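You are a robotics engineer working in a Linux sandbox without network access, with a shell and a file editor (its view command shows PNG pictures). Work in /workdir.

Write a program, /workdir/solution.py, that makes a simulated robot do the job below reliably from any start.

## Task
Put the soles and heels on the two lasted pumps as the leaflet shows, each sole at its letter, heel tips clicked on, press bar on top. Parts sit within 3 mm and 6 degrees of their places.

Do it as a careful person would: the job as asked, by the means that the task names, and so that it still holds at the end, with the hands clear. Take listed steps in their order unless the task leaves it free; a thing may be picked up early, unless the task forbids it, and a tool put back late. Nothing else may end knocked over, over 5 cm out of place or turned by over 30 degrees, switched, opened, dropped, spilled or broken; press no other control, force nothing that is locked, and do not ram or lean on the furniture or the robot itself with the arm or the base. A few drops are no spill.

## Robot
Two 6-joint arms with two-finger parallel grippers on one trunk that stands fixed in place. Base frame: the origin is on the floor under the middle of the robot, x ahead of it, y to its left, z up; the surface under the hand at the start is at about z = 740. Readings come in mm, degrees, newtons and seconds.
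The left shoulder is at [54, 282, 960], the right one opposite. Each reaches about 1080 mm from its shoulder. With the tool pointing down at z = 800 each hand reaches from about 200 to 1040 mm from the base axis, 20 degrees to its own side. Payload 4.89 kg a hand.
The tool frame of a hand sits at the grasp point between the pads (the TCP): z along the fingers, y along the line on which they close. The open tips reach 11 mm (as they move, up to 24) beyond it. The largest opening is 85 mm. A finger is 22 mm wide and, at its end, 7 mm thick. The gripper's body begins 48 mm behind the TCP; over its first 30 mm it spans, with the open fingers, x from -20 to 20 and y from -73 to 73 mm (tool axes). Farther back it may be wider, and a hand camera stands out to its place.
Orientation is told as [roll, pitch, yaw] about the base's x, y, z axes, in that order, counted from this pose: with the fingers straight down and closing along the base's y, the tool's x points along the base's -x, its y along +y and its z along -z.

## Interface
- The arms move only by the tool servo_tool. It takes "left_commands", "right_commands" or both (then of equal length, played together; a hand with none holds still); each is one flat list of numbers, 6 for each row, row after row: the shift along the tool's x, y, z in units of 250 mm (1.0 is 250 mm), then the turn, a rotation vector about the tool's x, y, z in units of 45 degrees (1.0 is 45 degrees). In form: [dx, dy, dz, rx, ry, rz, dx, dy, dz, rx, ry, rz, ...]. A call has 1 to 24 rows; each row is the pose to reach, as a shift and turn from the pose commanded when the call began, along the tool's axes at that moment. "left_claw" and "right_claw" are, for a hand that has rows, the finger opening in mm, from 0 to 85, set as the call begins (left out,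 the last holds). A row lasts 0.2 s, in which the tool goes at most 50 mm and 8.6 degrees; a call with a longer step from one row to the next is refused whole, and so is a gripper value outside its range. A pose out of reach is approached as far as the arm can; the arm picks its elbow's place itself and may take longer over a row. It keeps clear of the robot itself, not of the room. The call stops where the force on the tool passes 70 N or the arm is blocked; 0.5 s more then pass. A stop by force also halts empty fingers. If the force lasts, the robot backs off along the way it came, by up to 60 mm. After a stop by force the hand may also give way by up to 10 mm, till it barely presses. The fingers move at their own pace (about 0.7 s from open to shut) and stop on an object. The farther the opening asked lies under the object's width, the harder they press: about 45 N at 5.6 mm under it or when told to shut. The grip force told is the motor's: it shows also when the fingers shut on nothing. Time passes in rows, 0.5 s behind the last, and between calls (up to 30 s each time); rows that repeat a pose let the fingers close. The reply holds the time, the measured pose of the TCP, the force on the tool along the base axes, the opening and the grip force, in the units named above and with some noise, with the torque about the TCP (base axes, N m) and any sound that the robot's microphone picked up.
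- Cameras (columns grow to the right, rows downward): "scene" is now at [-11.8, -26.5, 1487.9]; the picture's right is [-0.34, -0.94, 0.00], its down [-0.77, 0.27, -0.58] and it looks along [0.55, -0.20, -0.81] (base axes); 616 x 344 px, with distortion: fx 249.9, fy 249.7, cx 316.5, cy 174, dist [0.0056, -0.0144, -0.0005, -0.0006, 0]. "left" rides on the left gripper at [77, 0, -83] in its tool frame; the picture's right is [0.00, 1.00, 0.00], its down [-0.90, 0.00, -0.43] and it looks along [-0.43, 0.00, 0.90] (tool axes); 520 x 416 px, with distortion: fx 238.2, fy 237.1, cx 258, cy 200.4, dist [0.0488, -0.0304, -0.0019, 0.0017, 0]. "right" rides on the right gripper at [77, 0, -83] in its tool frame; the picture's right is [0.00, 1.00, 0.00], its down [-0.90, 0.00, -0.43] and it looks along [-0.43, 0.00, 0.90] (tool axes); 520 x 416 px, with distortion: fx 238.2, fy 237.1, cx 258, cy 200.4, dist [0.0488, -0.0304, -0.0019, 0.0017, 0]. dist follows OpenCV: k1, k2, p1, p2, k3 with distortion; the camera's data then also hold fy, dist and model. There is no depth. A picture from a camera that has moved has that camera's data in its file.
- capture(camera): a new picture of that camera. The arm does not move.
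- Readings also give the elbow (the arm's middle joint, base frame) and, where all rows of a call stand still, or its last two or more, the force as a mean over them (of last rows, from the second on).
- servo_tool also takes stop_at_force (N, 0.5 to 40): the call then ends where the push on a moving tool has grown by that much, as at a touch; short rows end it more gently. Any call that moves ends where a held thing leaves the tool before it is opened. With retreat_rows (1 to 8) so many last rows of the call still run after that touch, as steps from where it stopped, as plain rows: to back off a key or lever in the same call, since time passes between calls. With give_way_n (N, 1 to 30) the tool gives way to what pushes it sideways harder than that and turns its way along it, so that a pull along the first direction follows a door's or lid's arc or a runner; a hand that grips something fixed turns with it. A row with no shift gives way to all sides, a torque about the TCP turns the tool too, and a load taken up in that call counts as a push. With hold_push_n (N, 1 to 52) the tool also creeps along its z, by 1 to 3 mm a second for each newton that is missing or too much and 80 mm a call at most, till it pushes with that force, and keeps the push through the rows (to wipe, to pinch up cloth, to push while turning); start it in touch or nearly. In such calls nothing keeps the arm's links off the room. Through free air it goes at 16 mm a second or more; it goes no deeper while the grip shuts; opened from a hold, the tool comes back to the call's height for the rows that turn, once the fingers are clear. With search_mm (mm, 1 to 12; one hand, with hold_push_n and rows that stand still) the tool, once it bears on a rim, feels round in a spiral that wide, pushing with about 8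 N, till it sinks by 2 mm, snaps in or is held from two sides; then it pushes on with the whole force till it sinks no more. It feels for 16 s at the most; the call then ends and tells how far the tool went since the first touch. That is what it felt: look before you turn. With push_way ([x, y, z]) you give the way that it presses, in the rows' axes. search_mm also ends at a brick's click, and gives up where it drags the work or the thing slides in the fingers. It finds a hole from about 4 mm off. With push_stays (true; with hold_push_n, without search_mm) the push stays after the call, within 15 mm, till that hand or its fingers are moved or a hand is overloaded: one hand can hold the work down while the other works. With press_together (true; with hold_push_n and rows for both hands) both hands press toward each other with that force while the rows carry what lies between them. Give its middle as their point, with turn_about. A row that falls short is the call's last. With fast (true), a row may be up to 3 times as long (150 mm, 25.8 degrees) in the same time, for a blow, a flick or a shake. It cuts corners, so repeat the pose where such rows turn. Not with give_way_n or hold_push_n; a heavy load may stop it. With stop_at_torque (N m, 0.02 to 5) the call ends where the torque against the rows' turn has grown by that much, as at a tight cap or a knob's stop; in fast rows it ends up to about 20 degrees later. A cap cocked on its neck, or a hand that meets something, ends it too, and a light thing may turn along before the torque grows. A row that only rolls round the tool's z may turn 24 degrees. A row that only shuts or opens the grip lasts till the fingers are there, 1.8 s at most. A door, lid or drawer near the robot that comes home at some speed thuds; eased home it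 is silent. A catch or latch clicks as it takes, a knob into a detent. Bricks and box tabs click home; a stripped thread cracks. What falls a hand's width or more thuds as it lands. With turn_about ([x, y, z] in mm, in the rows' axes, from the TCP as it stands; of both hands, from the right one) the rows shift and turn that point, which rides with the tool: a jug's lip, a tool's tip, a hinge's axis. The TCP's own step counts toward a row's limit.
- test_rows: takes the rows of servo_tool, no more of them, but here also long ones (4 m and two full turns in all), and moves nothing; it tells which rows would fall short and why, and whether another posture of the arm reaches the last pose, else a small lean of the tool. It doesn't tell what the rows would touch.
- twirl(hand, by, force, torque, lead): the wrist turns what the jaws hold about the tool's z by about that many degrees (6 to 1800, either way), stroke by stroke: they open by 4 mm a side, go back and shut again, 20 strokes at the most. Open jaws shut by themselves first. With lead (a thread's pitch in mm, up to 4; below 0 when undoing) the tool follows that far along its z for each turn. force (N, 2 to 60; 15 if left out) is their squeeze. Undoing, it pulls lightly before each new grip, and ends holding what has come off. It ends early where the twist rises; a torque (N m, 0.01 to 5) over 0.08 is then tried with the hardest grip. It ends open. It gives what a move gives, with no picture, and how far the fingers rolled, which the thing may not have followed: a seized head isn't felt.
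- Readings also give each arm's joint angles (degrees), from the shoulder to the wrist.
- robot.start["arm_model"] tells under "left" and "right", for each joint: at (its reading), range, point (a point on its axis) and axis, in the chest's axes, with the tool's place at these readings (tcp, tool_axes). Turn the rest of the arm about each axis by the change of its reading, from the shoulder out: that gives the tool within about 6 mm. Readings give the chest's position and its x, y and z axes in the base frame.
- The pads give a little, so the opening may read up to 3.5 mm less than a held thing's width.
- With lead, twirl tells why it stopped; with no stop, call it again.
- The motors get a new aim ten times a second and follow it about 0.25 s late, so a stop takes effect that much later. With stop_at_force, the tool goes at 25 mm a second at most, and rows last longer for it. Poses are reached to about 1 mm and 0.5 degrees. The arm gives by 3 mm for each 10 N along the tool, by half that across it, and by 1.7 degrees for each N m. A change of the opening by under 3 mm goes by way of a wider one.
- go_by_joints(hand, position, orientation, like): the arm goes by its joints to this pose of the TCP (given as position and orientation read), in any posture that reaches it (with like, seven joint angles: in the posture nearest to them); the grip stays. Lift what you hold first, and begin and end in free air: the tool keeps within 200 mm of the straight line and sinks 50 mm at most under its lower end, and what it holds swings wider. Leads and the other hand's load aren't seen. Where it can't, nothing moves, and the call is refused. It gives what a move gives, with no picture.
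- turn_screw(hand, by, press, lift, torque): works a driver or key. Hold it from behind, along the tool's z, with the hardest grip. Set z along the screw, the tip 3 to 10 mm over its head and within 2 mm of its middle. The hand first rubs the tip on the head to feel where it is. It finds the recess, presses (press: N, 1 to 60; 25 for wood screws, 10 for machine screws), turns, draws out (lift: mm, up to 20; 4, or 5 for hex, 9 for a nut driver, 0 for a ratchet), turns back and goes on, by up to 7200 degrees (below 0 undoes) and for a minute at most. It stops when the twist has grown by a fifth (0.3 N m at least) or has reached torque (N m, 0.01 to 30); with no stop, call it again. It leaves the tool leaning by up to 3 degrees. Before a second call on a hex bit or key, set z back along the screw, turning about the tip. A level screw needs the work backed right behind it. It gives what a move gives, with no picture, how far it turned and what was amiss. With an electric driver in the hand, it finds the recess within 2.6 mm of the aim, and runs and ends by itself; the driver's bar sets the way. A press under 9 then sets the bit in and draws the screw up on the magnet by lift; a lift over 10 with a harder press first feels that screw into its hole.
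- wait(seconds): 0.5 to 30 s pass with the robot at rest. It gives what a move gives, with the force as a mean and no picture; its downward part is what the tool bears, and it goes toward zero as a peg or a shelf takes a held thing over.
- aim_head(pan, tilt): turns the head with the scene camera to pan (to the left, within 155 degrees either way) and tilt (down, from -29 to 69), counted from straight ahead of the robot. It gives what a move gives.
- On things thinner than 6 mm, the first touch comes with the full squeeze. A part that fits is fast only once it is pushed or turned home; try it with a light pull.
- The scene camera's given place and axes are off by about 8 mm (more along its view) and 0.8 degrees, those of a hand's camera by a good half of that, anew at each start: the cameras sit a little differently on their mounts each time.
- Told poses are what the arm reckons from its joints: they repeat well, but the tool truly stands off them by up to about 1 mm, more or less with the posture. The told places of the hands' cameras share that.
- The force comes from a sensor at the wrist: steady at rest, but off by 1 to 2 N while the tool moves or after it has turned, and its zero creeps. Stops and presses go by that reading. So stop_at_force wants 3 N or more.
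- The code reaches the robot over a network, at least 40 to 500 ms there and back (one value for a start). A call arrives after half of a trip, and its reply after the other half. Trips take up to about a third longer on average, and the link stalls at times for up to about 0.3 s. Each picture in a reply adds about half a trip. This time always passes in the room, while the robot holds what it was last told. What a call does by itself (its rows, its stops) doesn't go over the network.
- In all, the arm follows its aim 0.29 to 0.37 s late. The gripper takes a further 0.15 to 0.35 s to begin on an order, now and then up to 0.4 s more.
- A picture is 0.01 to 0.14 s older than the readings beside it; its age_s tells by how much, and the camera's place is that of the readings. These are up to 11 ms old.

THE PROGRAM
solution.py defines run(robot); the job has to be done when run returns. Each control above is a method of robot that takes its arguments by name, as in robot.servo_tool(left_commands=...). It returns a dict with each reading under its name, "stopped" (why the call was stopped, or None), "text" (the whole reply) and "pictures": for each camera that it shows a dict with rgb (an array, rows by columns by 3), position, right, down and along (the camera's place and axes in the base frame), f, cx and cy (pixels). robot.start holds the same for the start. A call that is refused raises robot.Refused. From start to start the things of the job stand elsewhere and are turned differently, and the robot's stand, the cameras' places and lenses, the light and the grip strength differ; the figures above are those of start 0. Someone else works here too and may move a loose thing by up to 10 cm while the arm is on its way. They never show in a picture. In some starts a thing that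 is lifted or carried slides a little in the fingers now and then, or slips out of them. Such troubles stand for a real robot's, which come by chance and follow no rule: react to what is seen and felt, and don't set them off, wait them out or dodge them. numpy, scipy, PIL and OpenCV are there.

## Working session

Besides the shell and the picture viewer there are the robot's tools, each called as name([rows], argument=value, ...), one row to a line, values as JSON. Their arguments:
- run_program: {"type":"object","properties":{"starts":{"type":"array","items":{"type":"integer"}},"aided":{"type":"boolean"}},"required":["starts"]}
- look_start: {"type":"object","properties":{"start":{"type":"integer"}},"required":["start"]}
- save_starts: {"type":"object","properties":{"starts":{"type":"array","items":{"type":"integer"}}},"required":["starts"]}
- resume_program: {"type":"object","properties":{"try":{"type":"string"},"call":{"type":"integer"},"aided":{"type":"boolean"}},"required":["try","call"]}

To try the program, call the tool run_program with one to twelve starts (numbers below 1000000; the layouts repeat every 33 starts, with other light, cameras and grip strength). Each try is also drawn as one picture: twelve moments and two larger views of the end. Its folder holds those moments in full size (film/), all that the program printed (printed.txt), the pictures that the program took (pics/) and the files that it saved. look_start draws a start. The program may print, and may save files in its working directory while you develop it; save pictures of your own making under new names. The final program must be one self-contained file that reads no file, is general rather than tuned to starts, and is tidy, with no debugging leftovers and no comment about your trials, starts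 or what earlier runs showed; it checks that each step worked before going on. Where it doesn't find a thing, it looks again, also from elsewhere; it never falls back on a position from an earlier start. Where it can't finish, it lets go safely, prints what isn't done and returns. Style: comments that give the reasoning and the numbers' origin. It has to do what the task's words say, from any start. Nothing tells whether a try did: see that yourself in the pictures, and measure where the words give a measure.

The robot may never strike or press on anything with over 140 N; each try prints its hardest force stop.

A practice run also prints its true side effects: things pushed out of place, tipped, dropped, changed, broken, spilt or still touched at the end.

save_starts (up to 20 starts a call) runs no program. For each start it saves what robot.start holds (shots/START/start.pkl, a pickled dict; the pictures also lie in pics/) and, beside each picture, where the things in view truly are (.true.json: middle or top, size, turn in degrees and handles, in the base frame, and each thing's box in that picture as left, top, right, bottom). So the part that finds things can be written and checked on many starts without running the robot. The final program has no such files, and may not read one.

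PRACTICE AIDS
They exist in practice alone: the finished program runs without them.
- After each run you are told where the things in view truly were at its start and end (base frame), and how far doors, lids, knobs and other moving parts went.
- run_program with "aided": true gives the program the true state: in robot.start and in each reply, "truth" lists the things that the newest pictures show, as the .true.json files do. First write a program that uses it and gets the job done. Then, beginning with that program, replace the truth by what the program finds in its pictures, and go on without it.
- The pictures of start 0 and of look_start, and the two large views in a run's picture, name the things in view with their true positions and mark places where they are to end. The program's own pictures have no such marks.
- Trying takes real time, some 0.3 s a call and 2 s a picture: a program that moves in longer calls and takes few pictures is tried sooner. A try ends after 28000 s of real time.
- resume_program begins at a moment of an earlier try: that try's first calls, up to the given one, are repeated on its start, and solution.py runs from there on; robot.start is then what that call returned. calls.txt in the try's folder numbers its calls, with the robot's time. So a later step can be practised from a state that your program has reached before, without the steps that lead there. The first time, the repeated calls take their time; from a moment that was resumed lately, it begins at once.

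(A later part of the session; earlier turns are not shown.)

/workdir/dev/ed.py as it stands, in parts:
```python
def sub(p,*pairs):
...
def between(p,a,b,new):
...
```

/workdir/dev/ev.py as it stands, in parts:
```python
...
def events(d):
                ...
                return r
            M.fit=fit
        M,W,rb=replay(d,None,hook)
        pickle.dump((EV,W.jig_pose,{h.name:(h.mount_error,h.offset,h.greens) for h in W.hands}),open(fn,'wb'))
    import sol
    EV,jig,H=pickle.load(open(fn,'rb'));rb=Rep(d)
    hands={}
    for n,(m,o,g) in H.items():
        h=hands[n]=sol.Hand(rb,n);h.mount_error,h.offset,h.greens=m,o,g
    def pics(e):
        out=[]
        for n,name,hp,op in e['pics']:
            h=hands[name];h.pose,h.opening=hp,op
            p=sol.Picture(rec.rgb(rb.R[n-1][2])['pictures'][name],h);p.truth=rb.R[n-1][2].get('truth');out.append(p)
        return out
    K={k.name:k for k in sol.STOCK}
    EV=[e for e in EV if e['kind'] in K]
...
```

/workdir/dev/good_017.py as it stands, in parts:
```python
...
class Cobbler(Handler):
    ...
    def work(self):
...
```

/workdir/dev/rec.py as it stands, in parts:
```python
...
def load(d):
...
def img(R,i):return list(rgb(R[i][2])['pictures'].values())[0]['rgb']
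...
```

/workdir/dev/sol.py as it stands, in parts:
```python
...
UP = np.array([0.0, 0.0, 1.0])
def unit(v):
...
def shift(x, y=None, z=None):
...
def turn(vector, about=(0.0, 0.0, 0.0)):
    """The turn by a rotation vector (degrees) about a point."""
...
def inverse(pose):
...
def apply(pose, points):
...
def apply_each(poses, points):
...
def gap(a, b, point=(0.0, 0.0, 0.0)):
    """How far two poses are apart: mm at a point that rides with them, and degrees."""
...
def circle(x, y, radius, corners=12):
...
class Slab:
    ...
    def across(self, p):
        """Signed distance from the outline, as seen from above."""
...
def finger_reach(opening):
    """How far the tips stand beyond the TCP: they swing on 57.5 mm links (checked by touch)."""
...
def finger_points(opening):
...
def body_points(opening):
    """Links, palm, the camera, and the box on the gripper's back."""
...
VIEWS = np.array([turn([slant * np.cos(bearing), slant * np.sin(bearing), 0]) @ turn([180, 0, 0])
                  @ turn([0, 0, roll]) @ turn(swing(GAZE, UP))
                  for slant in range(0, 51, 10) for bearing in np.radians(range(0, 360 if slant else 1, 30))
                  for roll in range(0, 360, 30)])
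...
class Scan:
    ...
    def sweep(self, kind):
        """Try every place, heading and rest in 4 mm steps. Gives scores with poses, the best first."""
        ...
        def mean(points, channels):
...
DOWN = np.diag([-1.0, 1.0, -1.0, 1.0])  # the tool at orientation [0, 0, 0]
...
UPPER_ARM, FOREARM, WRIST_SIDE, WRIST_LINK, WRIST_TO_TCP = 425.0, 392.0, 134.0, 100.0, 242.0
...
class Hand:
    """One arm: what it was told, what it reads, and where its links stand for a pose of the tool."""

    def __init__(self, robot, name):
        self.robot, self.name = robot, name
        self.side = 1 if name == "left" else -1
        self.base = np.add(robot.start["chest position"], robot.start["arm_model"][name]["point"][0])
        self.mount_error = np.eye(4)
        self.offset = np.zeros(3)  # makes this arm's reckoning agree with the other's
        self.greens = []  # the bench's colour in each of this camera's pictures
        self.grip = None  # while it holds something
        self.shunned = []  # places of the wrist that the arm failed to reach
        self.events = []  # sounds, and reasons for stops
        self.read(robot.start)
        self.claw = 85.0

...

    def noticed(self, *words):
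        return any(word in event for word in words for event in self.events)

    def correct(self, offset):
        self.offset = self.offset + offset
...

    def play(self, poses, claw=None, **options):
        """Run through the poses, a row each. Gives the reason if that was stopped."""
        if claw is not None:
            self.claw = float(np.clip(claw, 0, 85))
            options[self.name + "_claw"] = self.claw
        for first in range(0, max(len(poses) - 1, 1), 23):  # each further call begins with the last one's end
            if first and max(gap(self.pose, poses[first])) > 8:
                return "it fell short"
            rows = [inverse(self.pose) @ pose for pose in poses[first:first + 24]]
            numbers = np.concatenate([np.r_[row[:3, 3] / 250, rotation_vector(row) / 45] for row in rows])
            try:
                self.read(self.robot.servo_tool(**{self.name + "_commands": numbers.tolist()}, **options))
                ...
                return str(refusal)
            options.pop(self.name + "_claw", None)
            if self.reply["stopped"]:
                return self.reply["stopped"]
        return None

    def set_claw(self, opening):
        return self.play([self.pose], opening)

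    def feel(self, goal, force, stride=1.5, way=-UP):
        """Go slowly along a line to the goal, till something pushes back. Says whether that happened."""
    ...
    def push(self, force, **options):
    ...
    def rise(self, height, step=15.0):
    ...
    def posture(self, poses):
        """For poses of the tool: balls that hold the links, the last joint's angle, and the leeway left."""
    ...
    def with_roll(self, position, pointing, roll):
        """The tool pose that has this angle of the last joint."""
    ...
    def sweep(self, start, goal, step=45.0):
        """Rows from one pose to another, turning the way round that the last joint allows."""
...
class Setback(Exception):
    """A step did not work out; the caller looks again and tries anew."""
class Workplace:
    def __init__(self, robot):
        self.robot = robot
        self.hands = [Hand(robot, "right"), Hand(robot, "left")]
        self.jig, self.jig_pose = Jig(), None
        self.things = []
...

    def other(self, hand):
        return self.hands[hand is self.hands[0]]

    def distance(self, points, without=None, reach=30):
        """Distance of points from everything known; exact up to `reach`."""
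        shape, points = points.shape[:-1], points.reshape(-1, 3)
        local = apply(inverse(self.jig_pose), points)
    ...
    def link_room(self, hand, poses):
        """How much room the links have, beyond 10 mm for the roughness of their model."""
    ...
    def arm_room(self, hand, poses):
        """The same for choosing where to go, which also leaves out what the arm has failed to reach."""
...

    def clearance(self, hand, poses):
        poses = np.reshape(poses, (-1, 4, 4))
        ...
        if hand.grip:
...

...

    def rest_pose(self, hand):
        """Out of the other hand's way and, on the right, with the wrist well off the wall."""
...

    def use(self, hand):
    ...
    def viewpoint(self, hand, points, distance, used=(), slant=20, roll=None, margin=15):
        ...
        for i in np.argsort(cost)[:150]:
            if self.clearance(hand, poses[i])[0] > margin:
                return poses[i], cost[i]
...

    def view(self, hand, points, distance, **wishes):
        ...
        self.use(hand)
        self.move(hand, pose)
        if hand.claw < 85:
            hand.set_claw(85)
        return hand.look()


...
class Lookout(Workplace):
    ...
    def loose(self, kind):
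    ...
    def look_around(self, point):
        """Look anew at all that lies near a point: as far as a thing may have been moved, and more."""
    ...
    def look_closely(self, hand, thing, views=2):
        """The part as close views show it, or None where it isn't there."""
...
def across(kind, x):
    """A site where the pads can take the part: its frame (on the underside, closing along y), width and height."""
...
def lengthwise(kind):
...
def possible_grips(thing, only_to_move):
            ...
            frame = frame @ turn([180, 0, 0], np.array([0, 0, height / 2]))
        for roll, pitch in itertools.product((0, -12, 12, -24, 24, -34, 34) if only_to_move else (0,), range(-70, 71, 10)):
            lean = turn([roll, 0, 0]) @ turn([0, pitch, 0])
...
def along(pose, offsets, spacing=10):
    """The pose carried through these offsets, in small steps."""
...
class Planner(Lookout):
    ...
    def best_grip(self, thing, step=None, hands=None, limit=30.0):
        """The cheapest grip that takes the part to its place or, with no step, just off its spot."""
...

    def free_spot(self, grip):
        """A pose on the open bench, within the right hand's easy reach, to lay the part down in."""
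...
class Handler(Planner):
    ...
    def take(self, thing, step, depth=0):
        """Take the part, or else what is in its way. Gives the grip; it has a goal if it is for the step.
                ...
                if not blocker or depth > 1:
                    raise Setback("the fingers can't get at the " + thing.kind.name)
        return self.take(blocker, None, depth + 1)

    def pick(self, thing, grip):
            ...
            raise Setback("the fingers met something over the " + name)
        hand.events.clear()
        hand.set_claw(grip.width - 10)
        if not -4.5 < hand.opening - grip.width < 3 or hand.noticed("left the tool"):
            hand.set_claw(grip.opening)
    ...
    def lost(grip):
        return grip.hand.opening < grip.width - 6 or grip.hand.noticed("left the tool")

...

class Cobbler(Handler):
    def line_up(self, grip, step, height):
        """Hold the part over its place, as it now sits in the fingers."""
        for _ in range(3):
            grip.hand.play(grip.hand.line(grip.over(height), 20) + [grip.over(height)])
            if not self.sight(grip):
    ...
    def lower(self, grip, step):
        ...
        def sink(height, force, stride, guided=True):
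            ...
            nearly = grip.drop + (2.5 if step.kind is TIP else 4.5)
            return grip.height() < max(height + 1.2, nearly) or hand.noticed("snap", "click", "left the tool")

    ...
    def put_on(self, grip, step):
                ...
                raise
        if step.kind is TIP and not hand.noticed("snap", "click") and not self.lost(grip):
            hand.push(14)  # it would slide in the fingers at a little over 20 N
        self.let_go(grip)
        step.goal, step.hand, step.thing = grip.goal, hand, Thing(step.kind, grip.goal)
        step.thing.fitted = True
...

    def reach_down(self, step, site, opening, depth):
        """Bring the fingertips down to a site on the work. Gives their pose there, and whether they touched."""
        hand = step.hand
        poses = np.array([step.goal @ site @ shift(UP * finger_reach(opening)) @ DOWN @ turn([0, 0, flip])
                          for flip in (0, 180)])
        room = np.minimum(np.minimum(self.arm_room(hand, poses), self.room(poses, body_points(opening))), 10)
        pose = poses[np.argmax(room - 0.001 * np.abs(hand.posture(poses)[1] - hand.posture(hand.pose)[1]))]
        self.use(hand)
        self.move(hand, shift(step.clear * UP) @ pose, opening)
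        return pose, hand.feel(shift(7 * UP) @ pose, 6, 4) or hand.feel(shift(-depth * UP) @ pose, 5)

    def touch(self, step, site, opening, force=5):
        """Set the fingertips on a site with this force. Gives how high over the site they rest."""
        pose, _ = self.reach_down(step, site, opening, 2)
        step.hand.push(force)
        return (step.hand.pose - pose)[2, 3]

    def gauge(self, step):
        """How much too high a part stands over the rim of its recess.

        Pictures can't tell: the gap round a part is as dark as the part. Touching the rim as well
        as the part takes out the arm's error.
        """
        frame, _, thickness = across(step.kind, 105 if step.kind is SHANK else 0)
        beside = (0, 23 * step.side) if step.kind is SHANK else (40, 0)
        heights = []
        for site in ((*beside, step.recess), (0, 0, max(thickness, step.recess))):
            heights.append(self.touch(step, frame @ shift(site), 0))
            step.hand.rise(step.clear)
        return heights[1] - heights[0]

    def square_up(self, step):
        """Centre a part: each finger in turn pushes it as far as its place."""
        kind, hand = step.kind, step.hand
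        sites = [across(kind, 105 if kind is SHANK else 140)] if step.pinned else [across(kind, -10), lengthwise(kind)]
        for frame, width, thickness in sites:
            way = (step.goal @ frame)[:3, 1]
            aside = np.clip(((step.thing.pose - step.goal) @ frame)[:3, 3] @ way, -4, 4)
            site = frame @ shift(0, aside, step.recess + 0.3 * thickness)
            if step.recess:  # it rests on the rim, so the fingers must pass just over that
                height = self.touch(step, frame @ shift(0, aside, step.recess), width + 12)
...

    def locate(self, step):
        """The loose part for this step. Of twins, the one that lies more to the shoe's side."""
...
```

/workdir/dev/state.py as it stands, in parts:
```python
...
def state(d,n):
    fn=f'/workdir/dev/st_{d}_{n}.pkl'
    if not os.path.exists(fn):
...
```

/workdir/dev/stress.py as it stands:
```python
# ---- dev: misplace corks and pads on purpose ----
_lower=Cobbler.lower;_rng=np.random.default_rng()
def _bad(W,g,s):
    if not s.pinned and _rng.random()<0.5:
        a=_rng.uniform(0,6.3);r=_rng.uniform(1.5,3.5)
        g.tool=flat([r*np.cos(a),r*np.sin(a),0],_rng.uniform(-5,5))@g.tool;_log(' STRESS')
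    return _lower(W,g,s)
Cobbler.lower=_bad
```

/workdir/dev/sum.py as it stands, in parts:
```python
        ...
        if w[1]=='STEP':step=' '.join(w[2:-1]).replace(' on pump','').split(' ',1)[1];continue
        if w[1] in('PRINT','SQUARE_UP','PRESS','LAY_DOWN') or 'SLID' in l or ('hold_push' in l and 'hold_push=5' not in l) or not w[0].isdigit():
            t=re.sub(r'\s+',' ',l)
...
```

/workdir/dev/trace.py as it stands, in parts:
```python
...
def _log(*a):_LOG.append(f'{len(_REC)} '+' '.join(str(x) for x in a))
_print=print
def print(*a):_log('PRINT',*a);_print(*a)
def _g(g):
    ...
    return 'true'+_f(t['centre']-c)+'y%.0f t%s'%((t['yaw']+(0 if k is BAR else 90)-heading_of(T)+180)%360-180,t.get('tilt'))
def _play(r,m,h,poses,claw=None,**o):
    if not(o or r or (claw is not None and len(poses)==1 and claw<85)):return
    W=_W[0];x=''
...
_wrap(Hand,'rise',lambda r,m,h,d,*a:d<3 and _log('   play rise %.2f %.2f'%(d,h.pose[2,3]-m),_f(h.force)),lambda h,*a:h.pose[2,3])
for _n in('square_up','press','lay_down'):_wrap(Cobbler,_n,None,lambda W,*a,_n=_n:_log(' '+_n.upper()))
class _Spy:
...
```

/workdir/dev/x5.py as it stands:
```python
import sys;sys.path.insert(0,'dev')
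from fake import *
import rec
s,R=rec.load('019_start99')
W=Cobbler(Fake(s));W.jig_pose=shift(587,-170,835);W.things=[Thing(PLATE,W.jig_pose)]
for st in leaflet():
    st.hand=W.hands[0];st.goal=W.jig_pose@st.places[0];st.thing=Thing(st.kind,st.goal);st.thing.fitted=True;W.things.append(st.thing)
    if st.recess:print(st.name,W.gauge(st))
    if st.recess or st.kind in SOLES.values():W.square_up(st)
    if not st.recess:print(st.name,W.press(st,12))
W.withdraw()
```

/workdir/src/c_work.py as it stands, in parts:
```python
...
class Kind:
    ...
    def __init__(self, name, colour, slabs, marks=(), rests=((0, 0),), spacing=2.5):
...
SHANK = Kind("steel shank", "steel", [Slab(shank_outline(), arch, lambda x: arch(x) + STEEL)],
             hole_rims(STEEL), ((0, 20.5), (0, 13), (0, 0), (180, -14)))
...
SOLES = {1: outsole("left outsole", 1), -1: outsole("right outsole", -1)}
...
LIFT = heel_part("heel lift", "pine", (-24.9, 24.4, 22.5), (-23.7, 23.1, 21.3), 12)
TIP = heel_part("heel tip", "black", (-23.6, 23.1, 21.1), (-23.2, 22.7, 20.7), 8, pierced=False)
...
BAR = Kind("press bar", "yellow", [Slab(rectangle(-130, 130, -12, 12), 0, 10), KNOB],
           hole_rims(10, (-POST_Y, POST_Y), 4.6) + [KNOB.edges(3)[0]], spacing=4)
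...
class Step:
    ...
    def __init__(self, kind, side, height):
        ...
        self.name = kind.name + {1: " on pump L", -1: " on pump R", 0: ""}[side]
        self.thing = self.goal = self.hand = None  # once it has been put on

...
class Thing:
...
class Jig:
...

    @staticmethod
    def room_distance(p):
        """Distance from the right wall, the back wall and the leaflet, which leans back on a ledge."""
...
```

```bash
cd /workdir && cat > /tmp/e.py <<'E'
import sys;sys.path.insert(0,'/workdir/dev')
from ed import *
between('src/g_world.py','    def clearance','    def rest_pose','''    def clearance(self, hand, poses, openings=()):
        poses = np.reshape(poses, (-1, 4, 4))
        points = [part for opening in (hand.opening, *openings)
                  for part in (finger_points(opening)[::2], body_points(opening))]
        if hand.grip:
            points.append(apply(inverse(hand.grip.tool), hand.grip.kind.skin))
        return np.minimum(self.link_room(hand, poses), self.room(poses, np.vstack(points)))

    def stations(self, hand, pose):
        """Poses by which to leave or near this one: over it, nearer to the robot, or back along the tool."""
        place, pointing, roll = pose[:3, 3], pose[:3, 2], hand.posture(pose)[1]
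        middle = np.array([450.0, self.jig_pose[1, 3] / 2 + hand.side * 170, 1080.0])
        stations = [(np.r_[place[:2], max(place[2], height)] * (1 - pull) + middle * pull, pull) for height, pull in
                    ((0, 0), (880, 0), (970, 0), (880, 0.25), (1020, 0.1), (900, 0.6), (0, 1))]
        stations += [(place - 150 * pointing, 0), (place + [-130, 0, 40], 0)]
        return [hand.with_roll(position, pointing * (1 - pull) - UP * pull, roll) for position, pull in stations]

    def route(self, hand, goal):
        """Rows to the goal that keep 15 mm from everything; less only near an end that has less itself."""
        ends = np.array([hand.pose, goal])
        at_ends, (outward, inward) = self.clearance(hand, ends), (self.stations(hand, end) for end in ends)
        best = -8, None
        for i, j in sorted(itertools.product(range(len(outward)), repeat=2), key=sum):
            stations = [hand.pose, outward[i], inward[j], goal]
            legs = [leg for leg in zip(stations, stations[1:]) if max(gap(*leg)) > 0.01]
            poses = np.array([goal] + [pose for leg in legs for pose in hand.sweep(*leg, step=16)])
            away = np.linalg.norm(poses[:, None, :3, 3] - ends[:, :3, 3], axis=-1)
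            wanted, room = np.minimum((at_ends - 2 + 0.1 * away).min(1), 15), self.clearance(hand, poses)
            if (room - wanted).min() > best[0] and np.all(room > np.minimum(wanted - 3, 1)):
                best = (room - wanted).min(), legs
            if best[0] >= 0:
                break
        if best[1] is None:
            raise Setback("no clear way for the %s hand" % hand.name)
        return [pose for leg in best[1] for pose in hand.sweep(*leg)]

    def move(self, hand, goal, claw=None):
        """Go to the goal. The fingers travel at the narrower of their old and new openings."""
        if claw is not None and claw < hand.claw:
            hand.set_claw(claw)
        stopped = hand.play(self.route(hand, goal) + [goal])
        if stopped or max(gap(hand.pose, goal)) > 5:
            if not stopped or "left the tool" not in stopped:
                hand.shunned.append(apply(goal, -WRIST_TO_TCP * UP))
            raise Setback("the %s hand did not get there: %s" % (hand.name, stopped or "it fell short"))
        if claw is not None and claw > hand.claw:
            hand.set_claw(claw)

''')
sub('src/g_world.py','self.clearance(hand, poses[i])[0]','self.clearance(hand, poses[i], (0, 42, 85))[0]','''        self.move(hand, pose)
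        if hand.claw < 85:
            hand.set_claw(85)
''','''        self.move(hand, pose, 85)
''')
sub('src/i_grip.py','(0, -12, 12, -24, 24, -34, 34)','(0, -6, 6, -13, 13, -24, 24, -34, 34)','''    def free_spot''','''    def best_stroke(self, thing, length=60):
        """A hand and its poses for pushing the part, with shut fingers, to where there is more room over it."""
        skin, fingers = apply(thing.pose, thing.kind.skin), apply_each(VIEWS, finger_points(0))
        lowest = fingers[..., 2].min(1)
        tips = fingers[..., 2] < lowest[:, None] + max(np.ptp(skin[:, 2]), 5)
        middles = np.sum(fingers * tips[..., None], 1) / tips.sum(1)[:, None]
        ways = unit(np.c_[circle(0, 0, 1, 24), np.zeros(24)])
        overhead = thing.centre + length * ways[:, None] + np.outer((100, 130, 160, 270), UP)
        merits = self.distance(overhead, thing, 150).mean(1) + self.random.uniform(0, 8, len(ways))
        for way in ways[np.argsort(-merits)]:
            if self.room(along(shift(2.5 * UP) @ thing.pose, [length * way]), thing.kind.skin, thing).min() < 0.5:
                continue
            poses = VIEWS.copy()
            ahead = np.where(tips, (fingers - middles[:, None]) @ way, 0).max(1)
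            poses[:, :3, 3] = thing.centre - middles + np.outer(((skin - thing.centre) @ way).min() - 6 - ahead, way)
            poses[:, 2, 3] = skin[:, 2].min() + 1.5 - lowest
            for hand in self.hands:
                reached = poses[self.arm_room(hand, poses) > 0]
                for pose in sorted(reached, key=lambda pose: pose[2, 2]):
                    path = along(shift(25 * UP) @ pose, [-25 * UP, length * way - 25 * UP, length * way], 8)
                    if (self.arm_room(hand, path).min() > 0 and self.room(path, body_points(0)).min() > 4
                            and self.room(path, finger_points(0), thing).min() > 0):
                        return hand, pose, length * way
        raise Setback("the fingers can't get at the " + thing.kind.name)

    def free_spot''')
sub('src/j_handle.py','''                    raise Setback("the fingers can't get at the " + thing.kind.name)
        return self.take(blocker, None, depth + 1)
''','''                    self.rake(thing)
                    raise Setback("there was no room to grip the %s; it has been pushed out" % thing.kind.name)
        return self.take(blocker, None, depth + 1)

    def rake(self, thing):
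        hand, pose, stroke = self.best_stroke(thing)
        self.use(hand)
        self.move(hand, shift(25 * UP) @ pose, 0)
        if hand.feel(pose, 5, 2):
            pose = shift(UP) @ hand.pose
        hand.feel(shift(stroke) @ pose, 6, 3, stroke)
        self.things.remove(thing)
        self.things.append(Thing(thing.guise, shift(0.85 * (hand.pose - pose)[:3, 3]) @ thing.pose))
        hand.play([*along(hand.pose, [-0.05 * stroke, 25 * UP])])
''')
between('src/k_job.py','    def reach_down','    def locate','''    def reach_down(self, step, site, opening, depth):
        """Bring the fingertips down to a site on the work. Gives their pose there, and whether they touched."""
        hand = self.right
        poses = np.array([step.goal @ site @ shift(UP * finger_reach(opening)) @ DOWN @ turn([0, 0, flip])
                          for flip in (0, 180)])
        room = np.minimum(np.minimum(self.link_room(hand, poses), self.room(poses, body_points(opening))), 10)
        pose = poses[np.argmax(room - 0.001 * np.abs(hand.posture(poses)[1] - hand.posture(hand.pose)[1]))]
        self.use(hand)
        self.move(hand, shift(step.clear * UP) @ pose, opening)
        return pose, hand.feel(shift(7 * UP) @ pose, 6, 4) or hand.feel(shift(-depth * UP) @ pose, 5)

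    def touch(self, step, site, opening, force=5):
        """Set the fingertips on a site with this force, and lift them. Gives how high over the site they rested."""
        pose, _ = self.reach_down(step, site, opening, 2)
        self.right.push(force)
        height = (self.right.pose - pose)[2, 3]
        self.right.rise(step.clear)
        return height

    def gauge(self, step):
        """How much too high a part stands over the rim of its recess.

        Pictures can't tell: the gap round a part is as dark as the part. Touching the rim as well
        as the part takes out the arm's error.
        """
        frame, _, thickness = across(step.kind, 105 if step.kind is SHANK else 0)
        beside = (0, 23 * step.side) if step.kind is SHANK else (40, 0)
        rim = self.touch(step, frame @ shift(*beside, step.recess), 0)
        return self.touch(step, frame @ shift(0, 0, max(thickness, step.recess)), 0) - rim

    def square_up(self, step):
        """Centre a part: at each site, one finger and then the other pushes it as far as its place."""
        kind, hand = step.kind, self.right
        sites = ([across(kind, 105 if kind is SHANK else 140)] if step.pinned
                 else [across(kind, 24), across(kind, -10), lengthwise(kind)])
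        for frame, width, thickness in sites:
            # The fingers come down beside the part, both as it was seen and as it should lie.
            local = apply(inverse(step.goal @ frame) @ step.thing.pose, kind.skin)
            sides = np.r_[local[np.abs(local[:, 0]) < 13, 1], -width / 2, width / 2]
            aside, opening = (sides.min() + sides.max()) / 2, min(np.ptp(sides) + 10, 85)
            height = 0.3 * thickness
            if step.recess:  # it rests on the rim, so they must pass just over that
                height += step.recess + min(self.touch(step, frame @ shift(0, aside, step.recess), opening), 2)
            pose, blocked = self.reach_down(step, frame @ shift(0, aside, height), opening, 0)
            play = (hand.opening - width) / 2
            for offset in () if blocked else (play, -play, 0):
                goal = shift((offset - aside) * (step.goal @ frame)[:3, 1]) @ pose
                hand.feel(goal, 8, way=(goal - hand.pose)[:3, 3])
            hand.rise(step.clear)

    def press(self, step, force):
        """Press a part down, the fingertips on both sides of its pins. Gives how much too high it stays."""
        top = shift(UP * step.kind.slabs[-1].top(np.zeros(1)))
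        return self.touch(step, top, 0 if step.kind in (BAR, TIP) else 14, force)

    def inspect(self, step):
        """Measure the part. Gives how far it is off: at its middle, in degrees, and sideways at its ends."""
        kind, new = step.kind, self.look_closely(self.right, step.thing)
        self.things.remove(step.thing)
        step.thing = new
        if new is None:
            self.look_around(apply(step.goal, kind.centre))
            raise Setback("the %s is not at its place" % kind.name)
        new.fitted = True
        self.things.append(new)
        off = inverse(step.goal) @ new.pose
        aside = np.linalg.norm((apply(off, kind.skin) - kind.skin)[:, :2], axis=1).max()
        return (*gap(off, np.eye(4), kind.centre), aside)

    def settle(self, step):
        """See that the part sits right, and help it if it doesn't."""
        for round_ in range(6 if step.recess else 3):
            distance, degrees, aside = self.inspect(step)
            if distance > (8 if step.pinned else 16) or degrees > (15 if step.pinned else 35):
                break
            if step.recess:
                if self.gauge(step) < 0.7:  # on the rim, its middle is too high by half the recess or more
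                    return
                self.square_up(step)
            elif step.kind in SOLES.values() and aside > 2.5 and round_ < 2:
                self.square_up(step)
            elif step.kind is TIP and not self.clicked():
                if self.press(step, 45 if round_ else 25) < 1.5 and round_:
                    return
            elif distance < 1.7 and degrees < 3.5 or self.press(step, 12) < 2 and distance < 3:
                return
        step.thing.fitted, step.thing = False, None
        raise Setback("it doesn't sit right, and has to come off again")

''')
sub('src/k_job.py','hand.noticed("snap", "click", "left the tool")','self.clicked() or self.lost(grip)','not hand.noticed("snap", "click")','not self.clicked()',
'step.goal, step.hand, step.thing = grip.goal, hand, Thing','step.goal, step.thing = grip.goal, Thing',
'''class Cobbler(Handler):
''','''class Cobbler(Handler):
    def clicked(self):
        return self.noticed("snap", "click")

''')
sub('src/c_work.py','self.thing = self.goal = self.hand = None','self.thing = self.goal = None')
sub('src/f_arm.py','def __init__(self, robot, name):','def __init__(self, robot, name, events):','self.robot, self.name = robot, name','self.robot, self.name, self.events = robot, name, events','''        self.events = []  # sounds, and reasons for stops
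''','','''    def noticed(self, *words):
        return any(word in event for word in words for event in self.events)

''','')
sub('src/g_world.py','''        self.hands = [Hand(robot, "right"), Hand(robot, "left")]
''','''        self.events = []        # sounds and reasons for stops since the fingers last closed on a part
        self.hands = [Hand(robot, name, self.events) for name in ("right", "left")]
        self.right = self.hands[0]  # the jig stands to its side: only this hand reaches all of it
''','''    def other(self, hand):
        return self.hands[hand is self.hands[0]]
''','''    def other(self, hand):
        return self.hands[hand is self.right]

    def noticed(self, *words):
        return any(word in event for word in words for event in self.events)
''')
sub('src/h_look.py','self.hands[0]','self.right');sub('src/i_grip.py','self.hands[0]','self.right')
sub('src/j_handle.py','hand.events.clear()','self.events.clear()','grip.hand.noticed','self.noticed','hand.noticed','self.noticed','''    @staticmethod
    def lost(grip):''','''    def lost(self, grip):''')
between('src/f_arm.py','    def play','        for first in','''    def play(self, poses, **options):
        """Run through the poses, a row each. Gives the reason if that was stopped."""
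''')
sub('src/f_arm.py','''            options.pop(self.name + "_claw", None)
''','','''        return self.play([self.pose], opening)
''','''        self.claw = float(np.clip(opening, 0, 85))
        self.play([self.pose], **{self.name + "_claw": self.claw})
''')
sub('dev/trace.py','''def _play(r,m,h,poses,claw=None,**o):
''','''def _play(r,m,h,poses,**o):
    claw=o.pop(h.name+'_claw',None)
''',"_log('PRINT',*a);_print(*a)","_log('PRINT',*a);a[0].startswith(('All','Stop')) and _print(a[0][:60])","'lay_down')","'lay_down','rake')")
sub('dev/sum.py',"'LAY_DOWN')","'LAY_DOWN','RAKE')")
sub('dev/ev.py','sol.Hand(rb,n)','sol.Hand(rb,n,[])')
E
python3 /tmp/e.py; ./build.sh dev/trace.py dev/stress.py; cat > dev/x2.py <<E
import sys,time;sys.path.insert(0,'dev')
from state import *
from sol import *
from fake import Fake
W=state('020_start110',572)
t=W.loose(LIFT)[0];t0=time.time()
g=W.best_grip(t,limit=40);print(g and (g.cost,g.bite,(t.pose@g.tool)[:3,2]),time.time()-t0)
for k in range(3):
  h,p,s=W.best_stroke(t);print(h.name,p[:3,2].round(2),p[:3,3].round(),s.round(),len(W.route(h,shift(25*UP)@p)),time.time()-t0)
E
export OMP_NUM_THREADS=1; timeout 550 python3 dev/x2.py 2>&1 | tail -22; timeout 300 python3 dev/x5.py | tail -1; cat dev/plan.py
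```

```text
None 0.19800305366516113
Traceback (most recent call last):
  File "/workdir/dev/x2.py", line 9, in <module>
    h,p,s=W.best_stroke(t);print(h.name,p[:3,2].round(2),p[:3,3].round(),s.round(),len(W.route(h,shift(25*UP)@p)),time.time()-t0)
          ~~~~~~~~~~~~~^^^
  File "/workdir/dev/sol.py", line 1489, in best_stroke
    raise Setback("the fingers can't get at the " + thing.kind.name)
sol.Setback: the fingers can't get at the heel lift
press bar -2.0
from data import *
import sys
def desc(g,t):
    if g is None:return 'NONE'
    T=t.pose@g.tool;tip=apply(g.tool,[0,0,finger_reach(g.width)])
    return f"{g.hand.name[0]} c{g.cost:.1f} x{tip[0]:.0f} w{g.width:.0f}/{g.opening:.0f} sl{angle(-T[:3,2],UP):.0f}"+(f" d{g.drop:.0f}" if g.drop is not None else '')+(' slide' if np.abs(g.way_out[1][:2]).max()>1 else '')
if __name__=='__main__':
  for s in map(int,sys.argv[1:]):
    W=load(s);t0=time.time();P=iter(W.survey[3:9]+W.survey[12:])
    W.view=lambda *a,**k:next(P)
    Planner.survey(W);t1=time.time()
    miss=[t['name'] for t in W.truth if not any(x.kind is t['kind'] and np.linalg.norm((x.centre-t['centre'])[:2])<6 for x in W.things)]
    out=[]
    for st in leaflet():
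        L=W.loose(st.kind)
        if not L:out.append('no '+st.kind.name);continue
        t=max(L,key=lambda t:st.side*t.centre[1])
        tr=[u for u in W.truth if u['kind'] is t.kind and np.linalg.norm((t.centre-u['centre'])[:2])<30 and u['close']]
        if tr:
            P=iter(tr[0]['close']*2);t2=W.look_closely(None,t);W.things.remove(t);W.things.append(t2);t=t2
        g=W.best_grip(t,st);o=st.kind.name.split()[-1]+' '+desc(g,t)
        if g is None or g.cost>10:
            g=W.best_grip(t);o+=' => '+desc(g,t)
            if g:
                W.things.remove(t)
                try:p=W.free_spot(g,t);o+=f' to {p[:3,3].round()} {angle(p[:3,2],UP):.0f}'
                except Setback as e:o+=str(e)
                W.things.append(t)
        out+=[o]*bool(g is None or g.cost>6 or '=>' in o);W.things.remove(t);n=Thing(st.kind,W.jig_pose@st.places[0]);n.fitted=True;W.things.append(n)
    print(s,round(t1-t0),round(time.time()-t1),'missing',miss,'clutter',[(*(t.centre[:2]-W.jig_pose[:2,3]).astype(int).tolist(),int(t.high[2]-740)) for t in W.things if t.kind.name=='clutter' and (s==35 or t.centre[1]-W.jig_pose[1,3]<480)],'\n   ',' | '.join(out))
```

```bash
cd /workdir && cat > dev/x2.py <<E
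import sys,time;sys.path.insert(0,'dev')
from state import *
from sol import *
W=state('020_start110',572)
t=W.loose(LIFT)[0];h=W.right;print(h.base)
for off in ([35,0],[0,35],[0,-35]):
  P=VIEWS.copy();F=apply_each(P,finger_points(0));P[:,:3,3]=t.centre+np.r_[off,0]-24*P[:,:3,2];P[:,2,3]=741.5-F[...,2].min(1)
  lee=h.posture(P)[2];a=W.arm_room(h,P);b=W.room(P,body_points(0),t)
  print(off,(lee>0).sum(),(a>0).sum(),(b>4).sum(),((a>0)&(b>4)).sum())
  m=np.minimum(a,b-4)
  for i in np.argsort(-m)[:3]:print('  ',P[i][:3,2].round(2),P[i][:3,0].round(1),a[i].round(),b[i].round(),lee[i].round(),(W.distance(h.posture(P[i])[0],reach=90)-h.BALL_RADII).round())
E
export OMP_NUM_THREADS=1; timeout 550 python3 dev/x2.py 2>&1 | tail -22; python3 - <<'E'
import sys;sys.path.insert(0,'/workdir/dev')
from rec import *
s,R=load('020_start110')
ims=[img(R,i) for i in range(566,573) if R[i][2].get('pictures')]
Image.fromarray(np.hstack(ims[-2:])).save('/tmp/a.png')
E
```

```text
[  59.9 -419.9  960. ]
[35, 0] 450 26 90 4
   [ 0.21  0.22 -0.95] [ 0.8 -0.5  0.1] 4.0 6.0 8.0 [103.  81.  19.  71.  34.  28.  14.]
   [ 0.38  0.22 -0.9 ] [-0.8 -0.4 -0.4] 4.0 5.0 114.0 [100.  80.  20.  92.  53.  34.  14.]
   [ 0.73  0.18 -0.67] [ 0.6 -0.6  0.5] 6.0 4.0 25.0 [87. 77. 27. 16. 91. 54. 17.]
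[0, 35] 513 12 48 1
   [ 0.72  0.21 -0.67] [0.2 0.8 0.5] 13.0 6.0 94.0 [ 98.  94.  30.  24. 107.  66.  23.]
   [ 0.73  0.18 -0.67] [ 0.6 -0.6  0.5] 13.0 2.0 28.0 [102. 100.  25.  24. 107.  66.  23.]
   [ 0.48  0.41 -0.78] [ 0.9 -0.2  0.5] -1.0 1.0 -1.0 [ 88.  69.  10. 122.  94.  59.  15.]
[0, -35] 524 77 336 50
   [ 0.54  0.03 -0.84] [ 0.4 -0.9  0.2] 22.0 25.0 72.0 [100.  86.  33. 120.  95.  66.  32.]
   [ 0.7  -0.   -0.72] [0.7 0.  0.7] 21.0 24.0 5.0 [ 93.  86.  39.  31. 112.  77.  42.]
   [ 0.59 -0.   -0.81] [-0.8 -0.  -0.6] 21.0 21.0 142.0 [101.  90.  40. 107.  98.  67.  31.]
```

View /tmp/a.png

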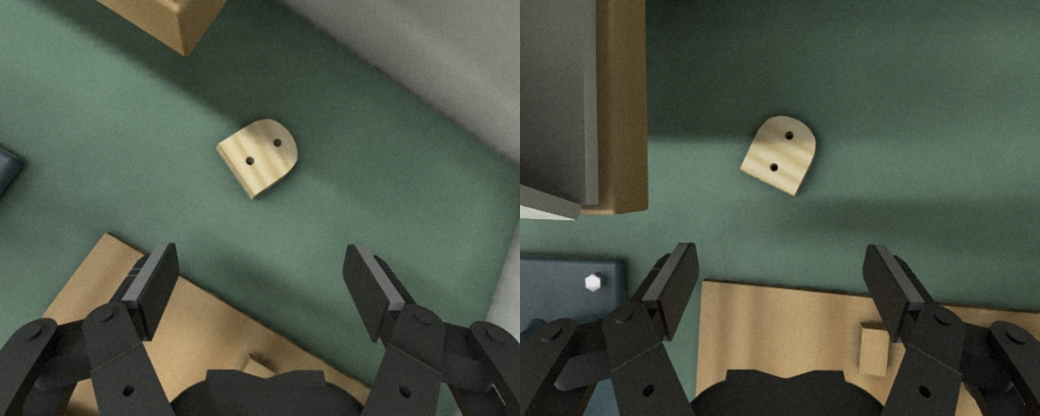

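```bash
cd /workdir; wc -l src/*.py; cat build.sh; ls; ls runs 2>/dev/null | tail -30
```

```text
    89 src/a_base.py
    94 src/b_shapes.py
   224 src/c_work.py
   311 src/d_vision.py
   172 src/e_scan.py
   131 src/f_arm.py
   165 src/g_world.py
   114 src/h_look.py
   231 src/i_grip.py
   147 src/j_handle.py
   213 src/k_job.py
  1891 total
#!/bin/bash
# usage: build.sh [extra files]  -> solution.py
cd /workdir
cat src/*.py "$@" > solution.py
cat src/*.py > dev/sol.py
build.sh
dev
pics
runs
shots
solution.py
src
start0
011_start52
011_start53
011_start54
011_start65
012_start36
013_start0
014_start36
015_start36
016_start35
016_start36
016_start40
017_start40
017_start45
017_start47
017_start53
017_start54
017_start65
019_start99
020_start100
020_start103
020_start104
020_start105
020_start107
020_start108
020_start109
020_start110
020_start112
020_start114
020_start115
020_start116
```

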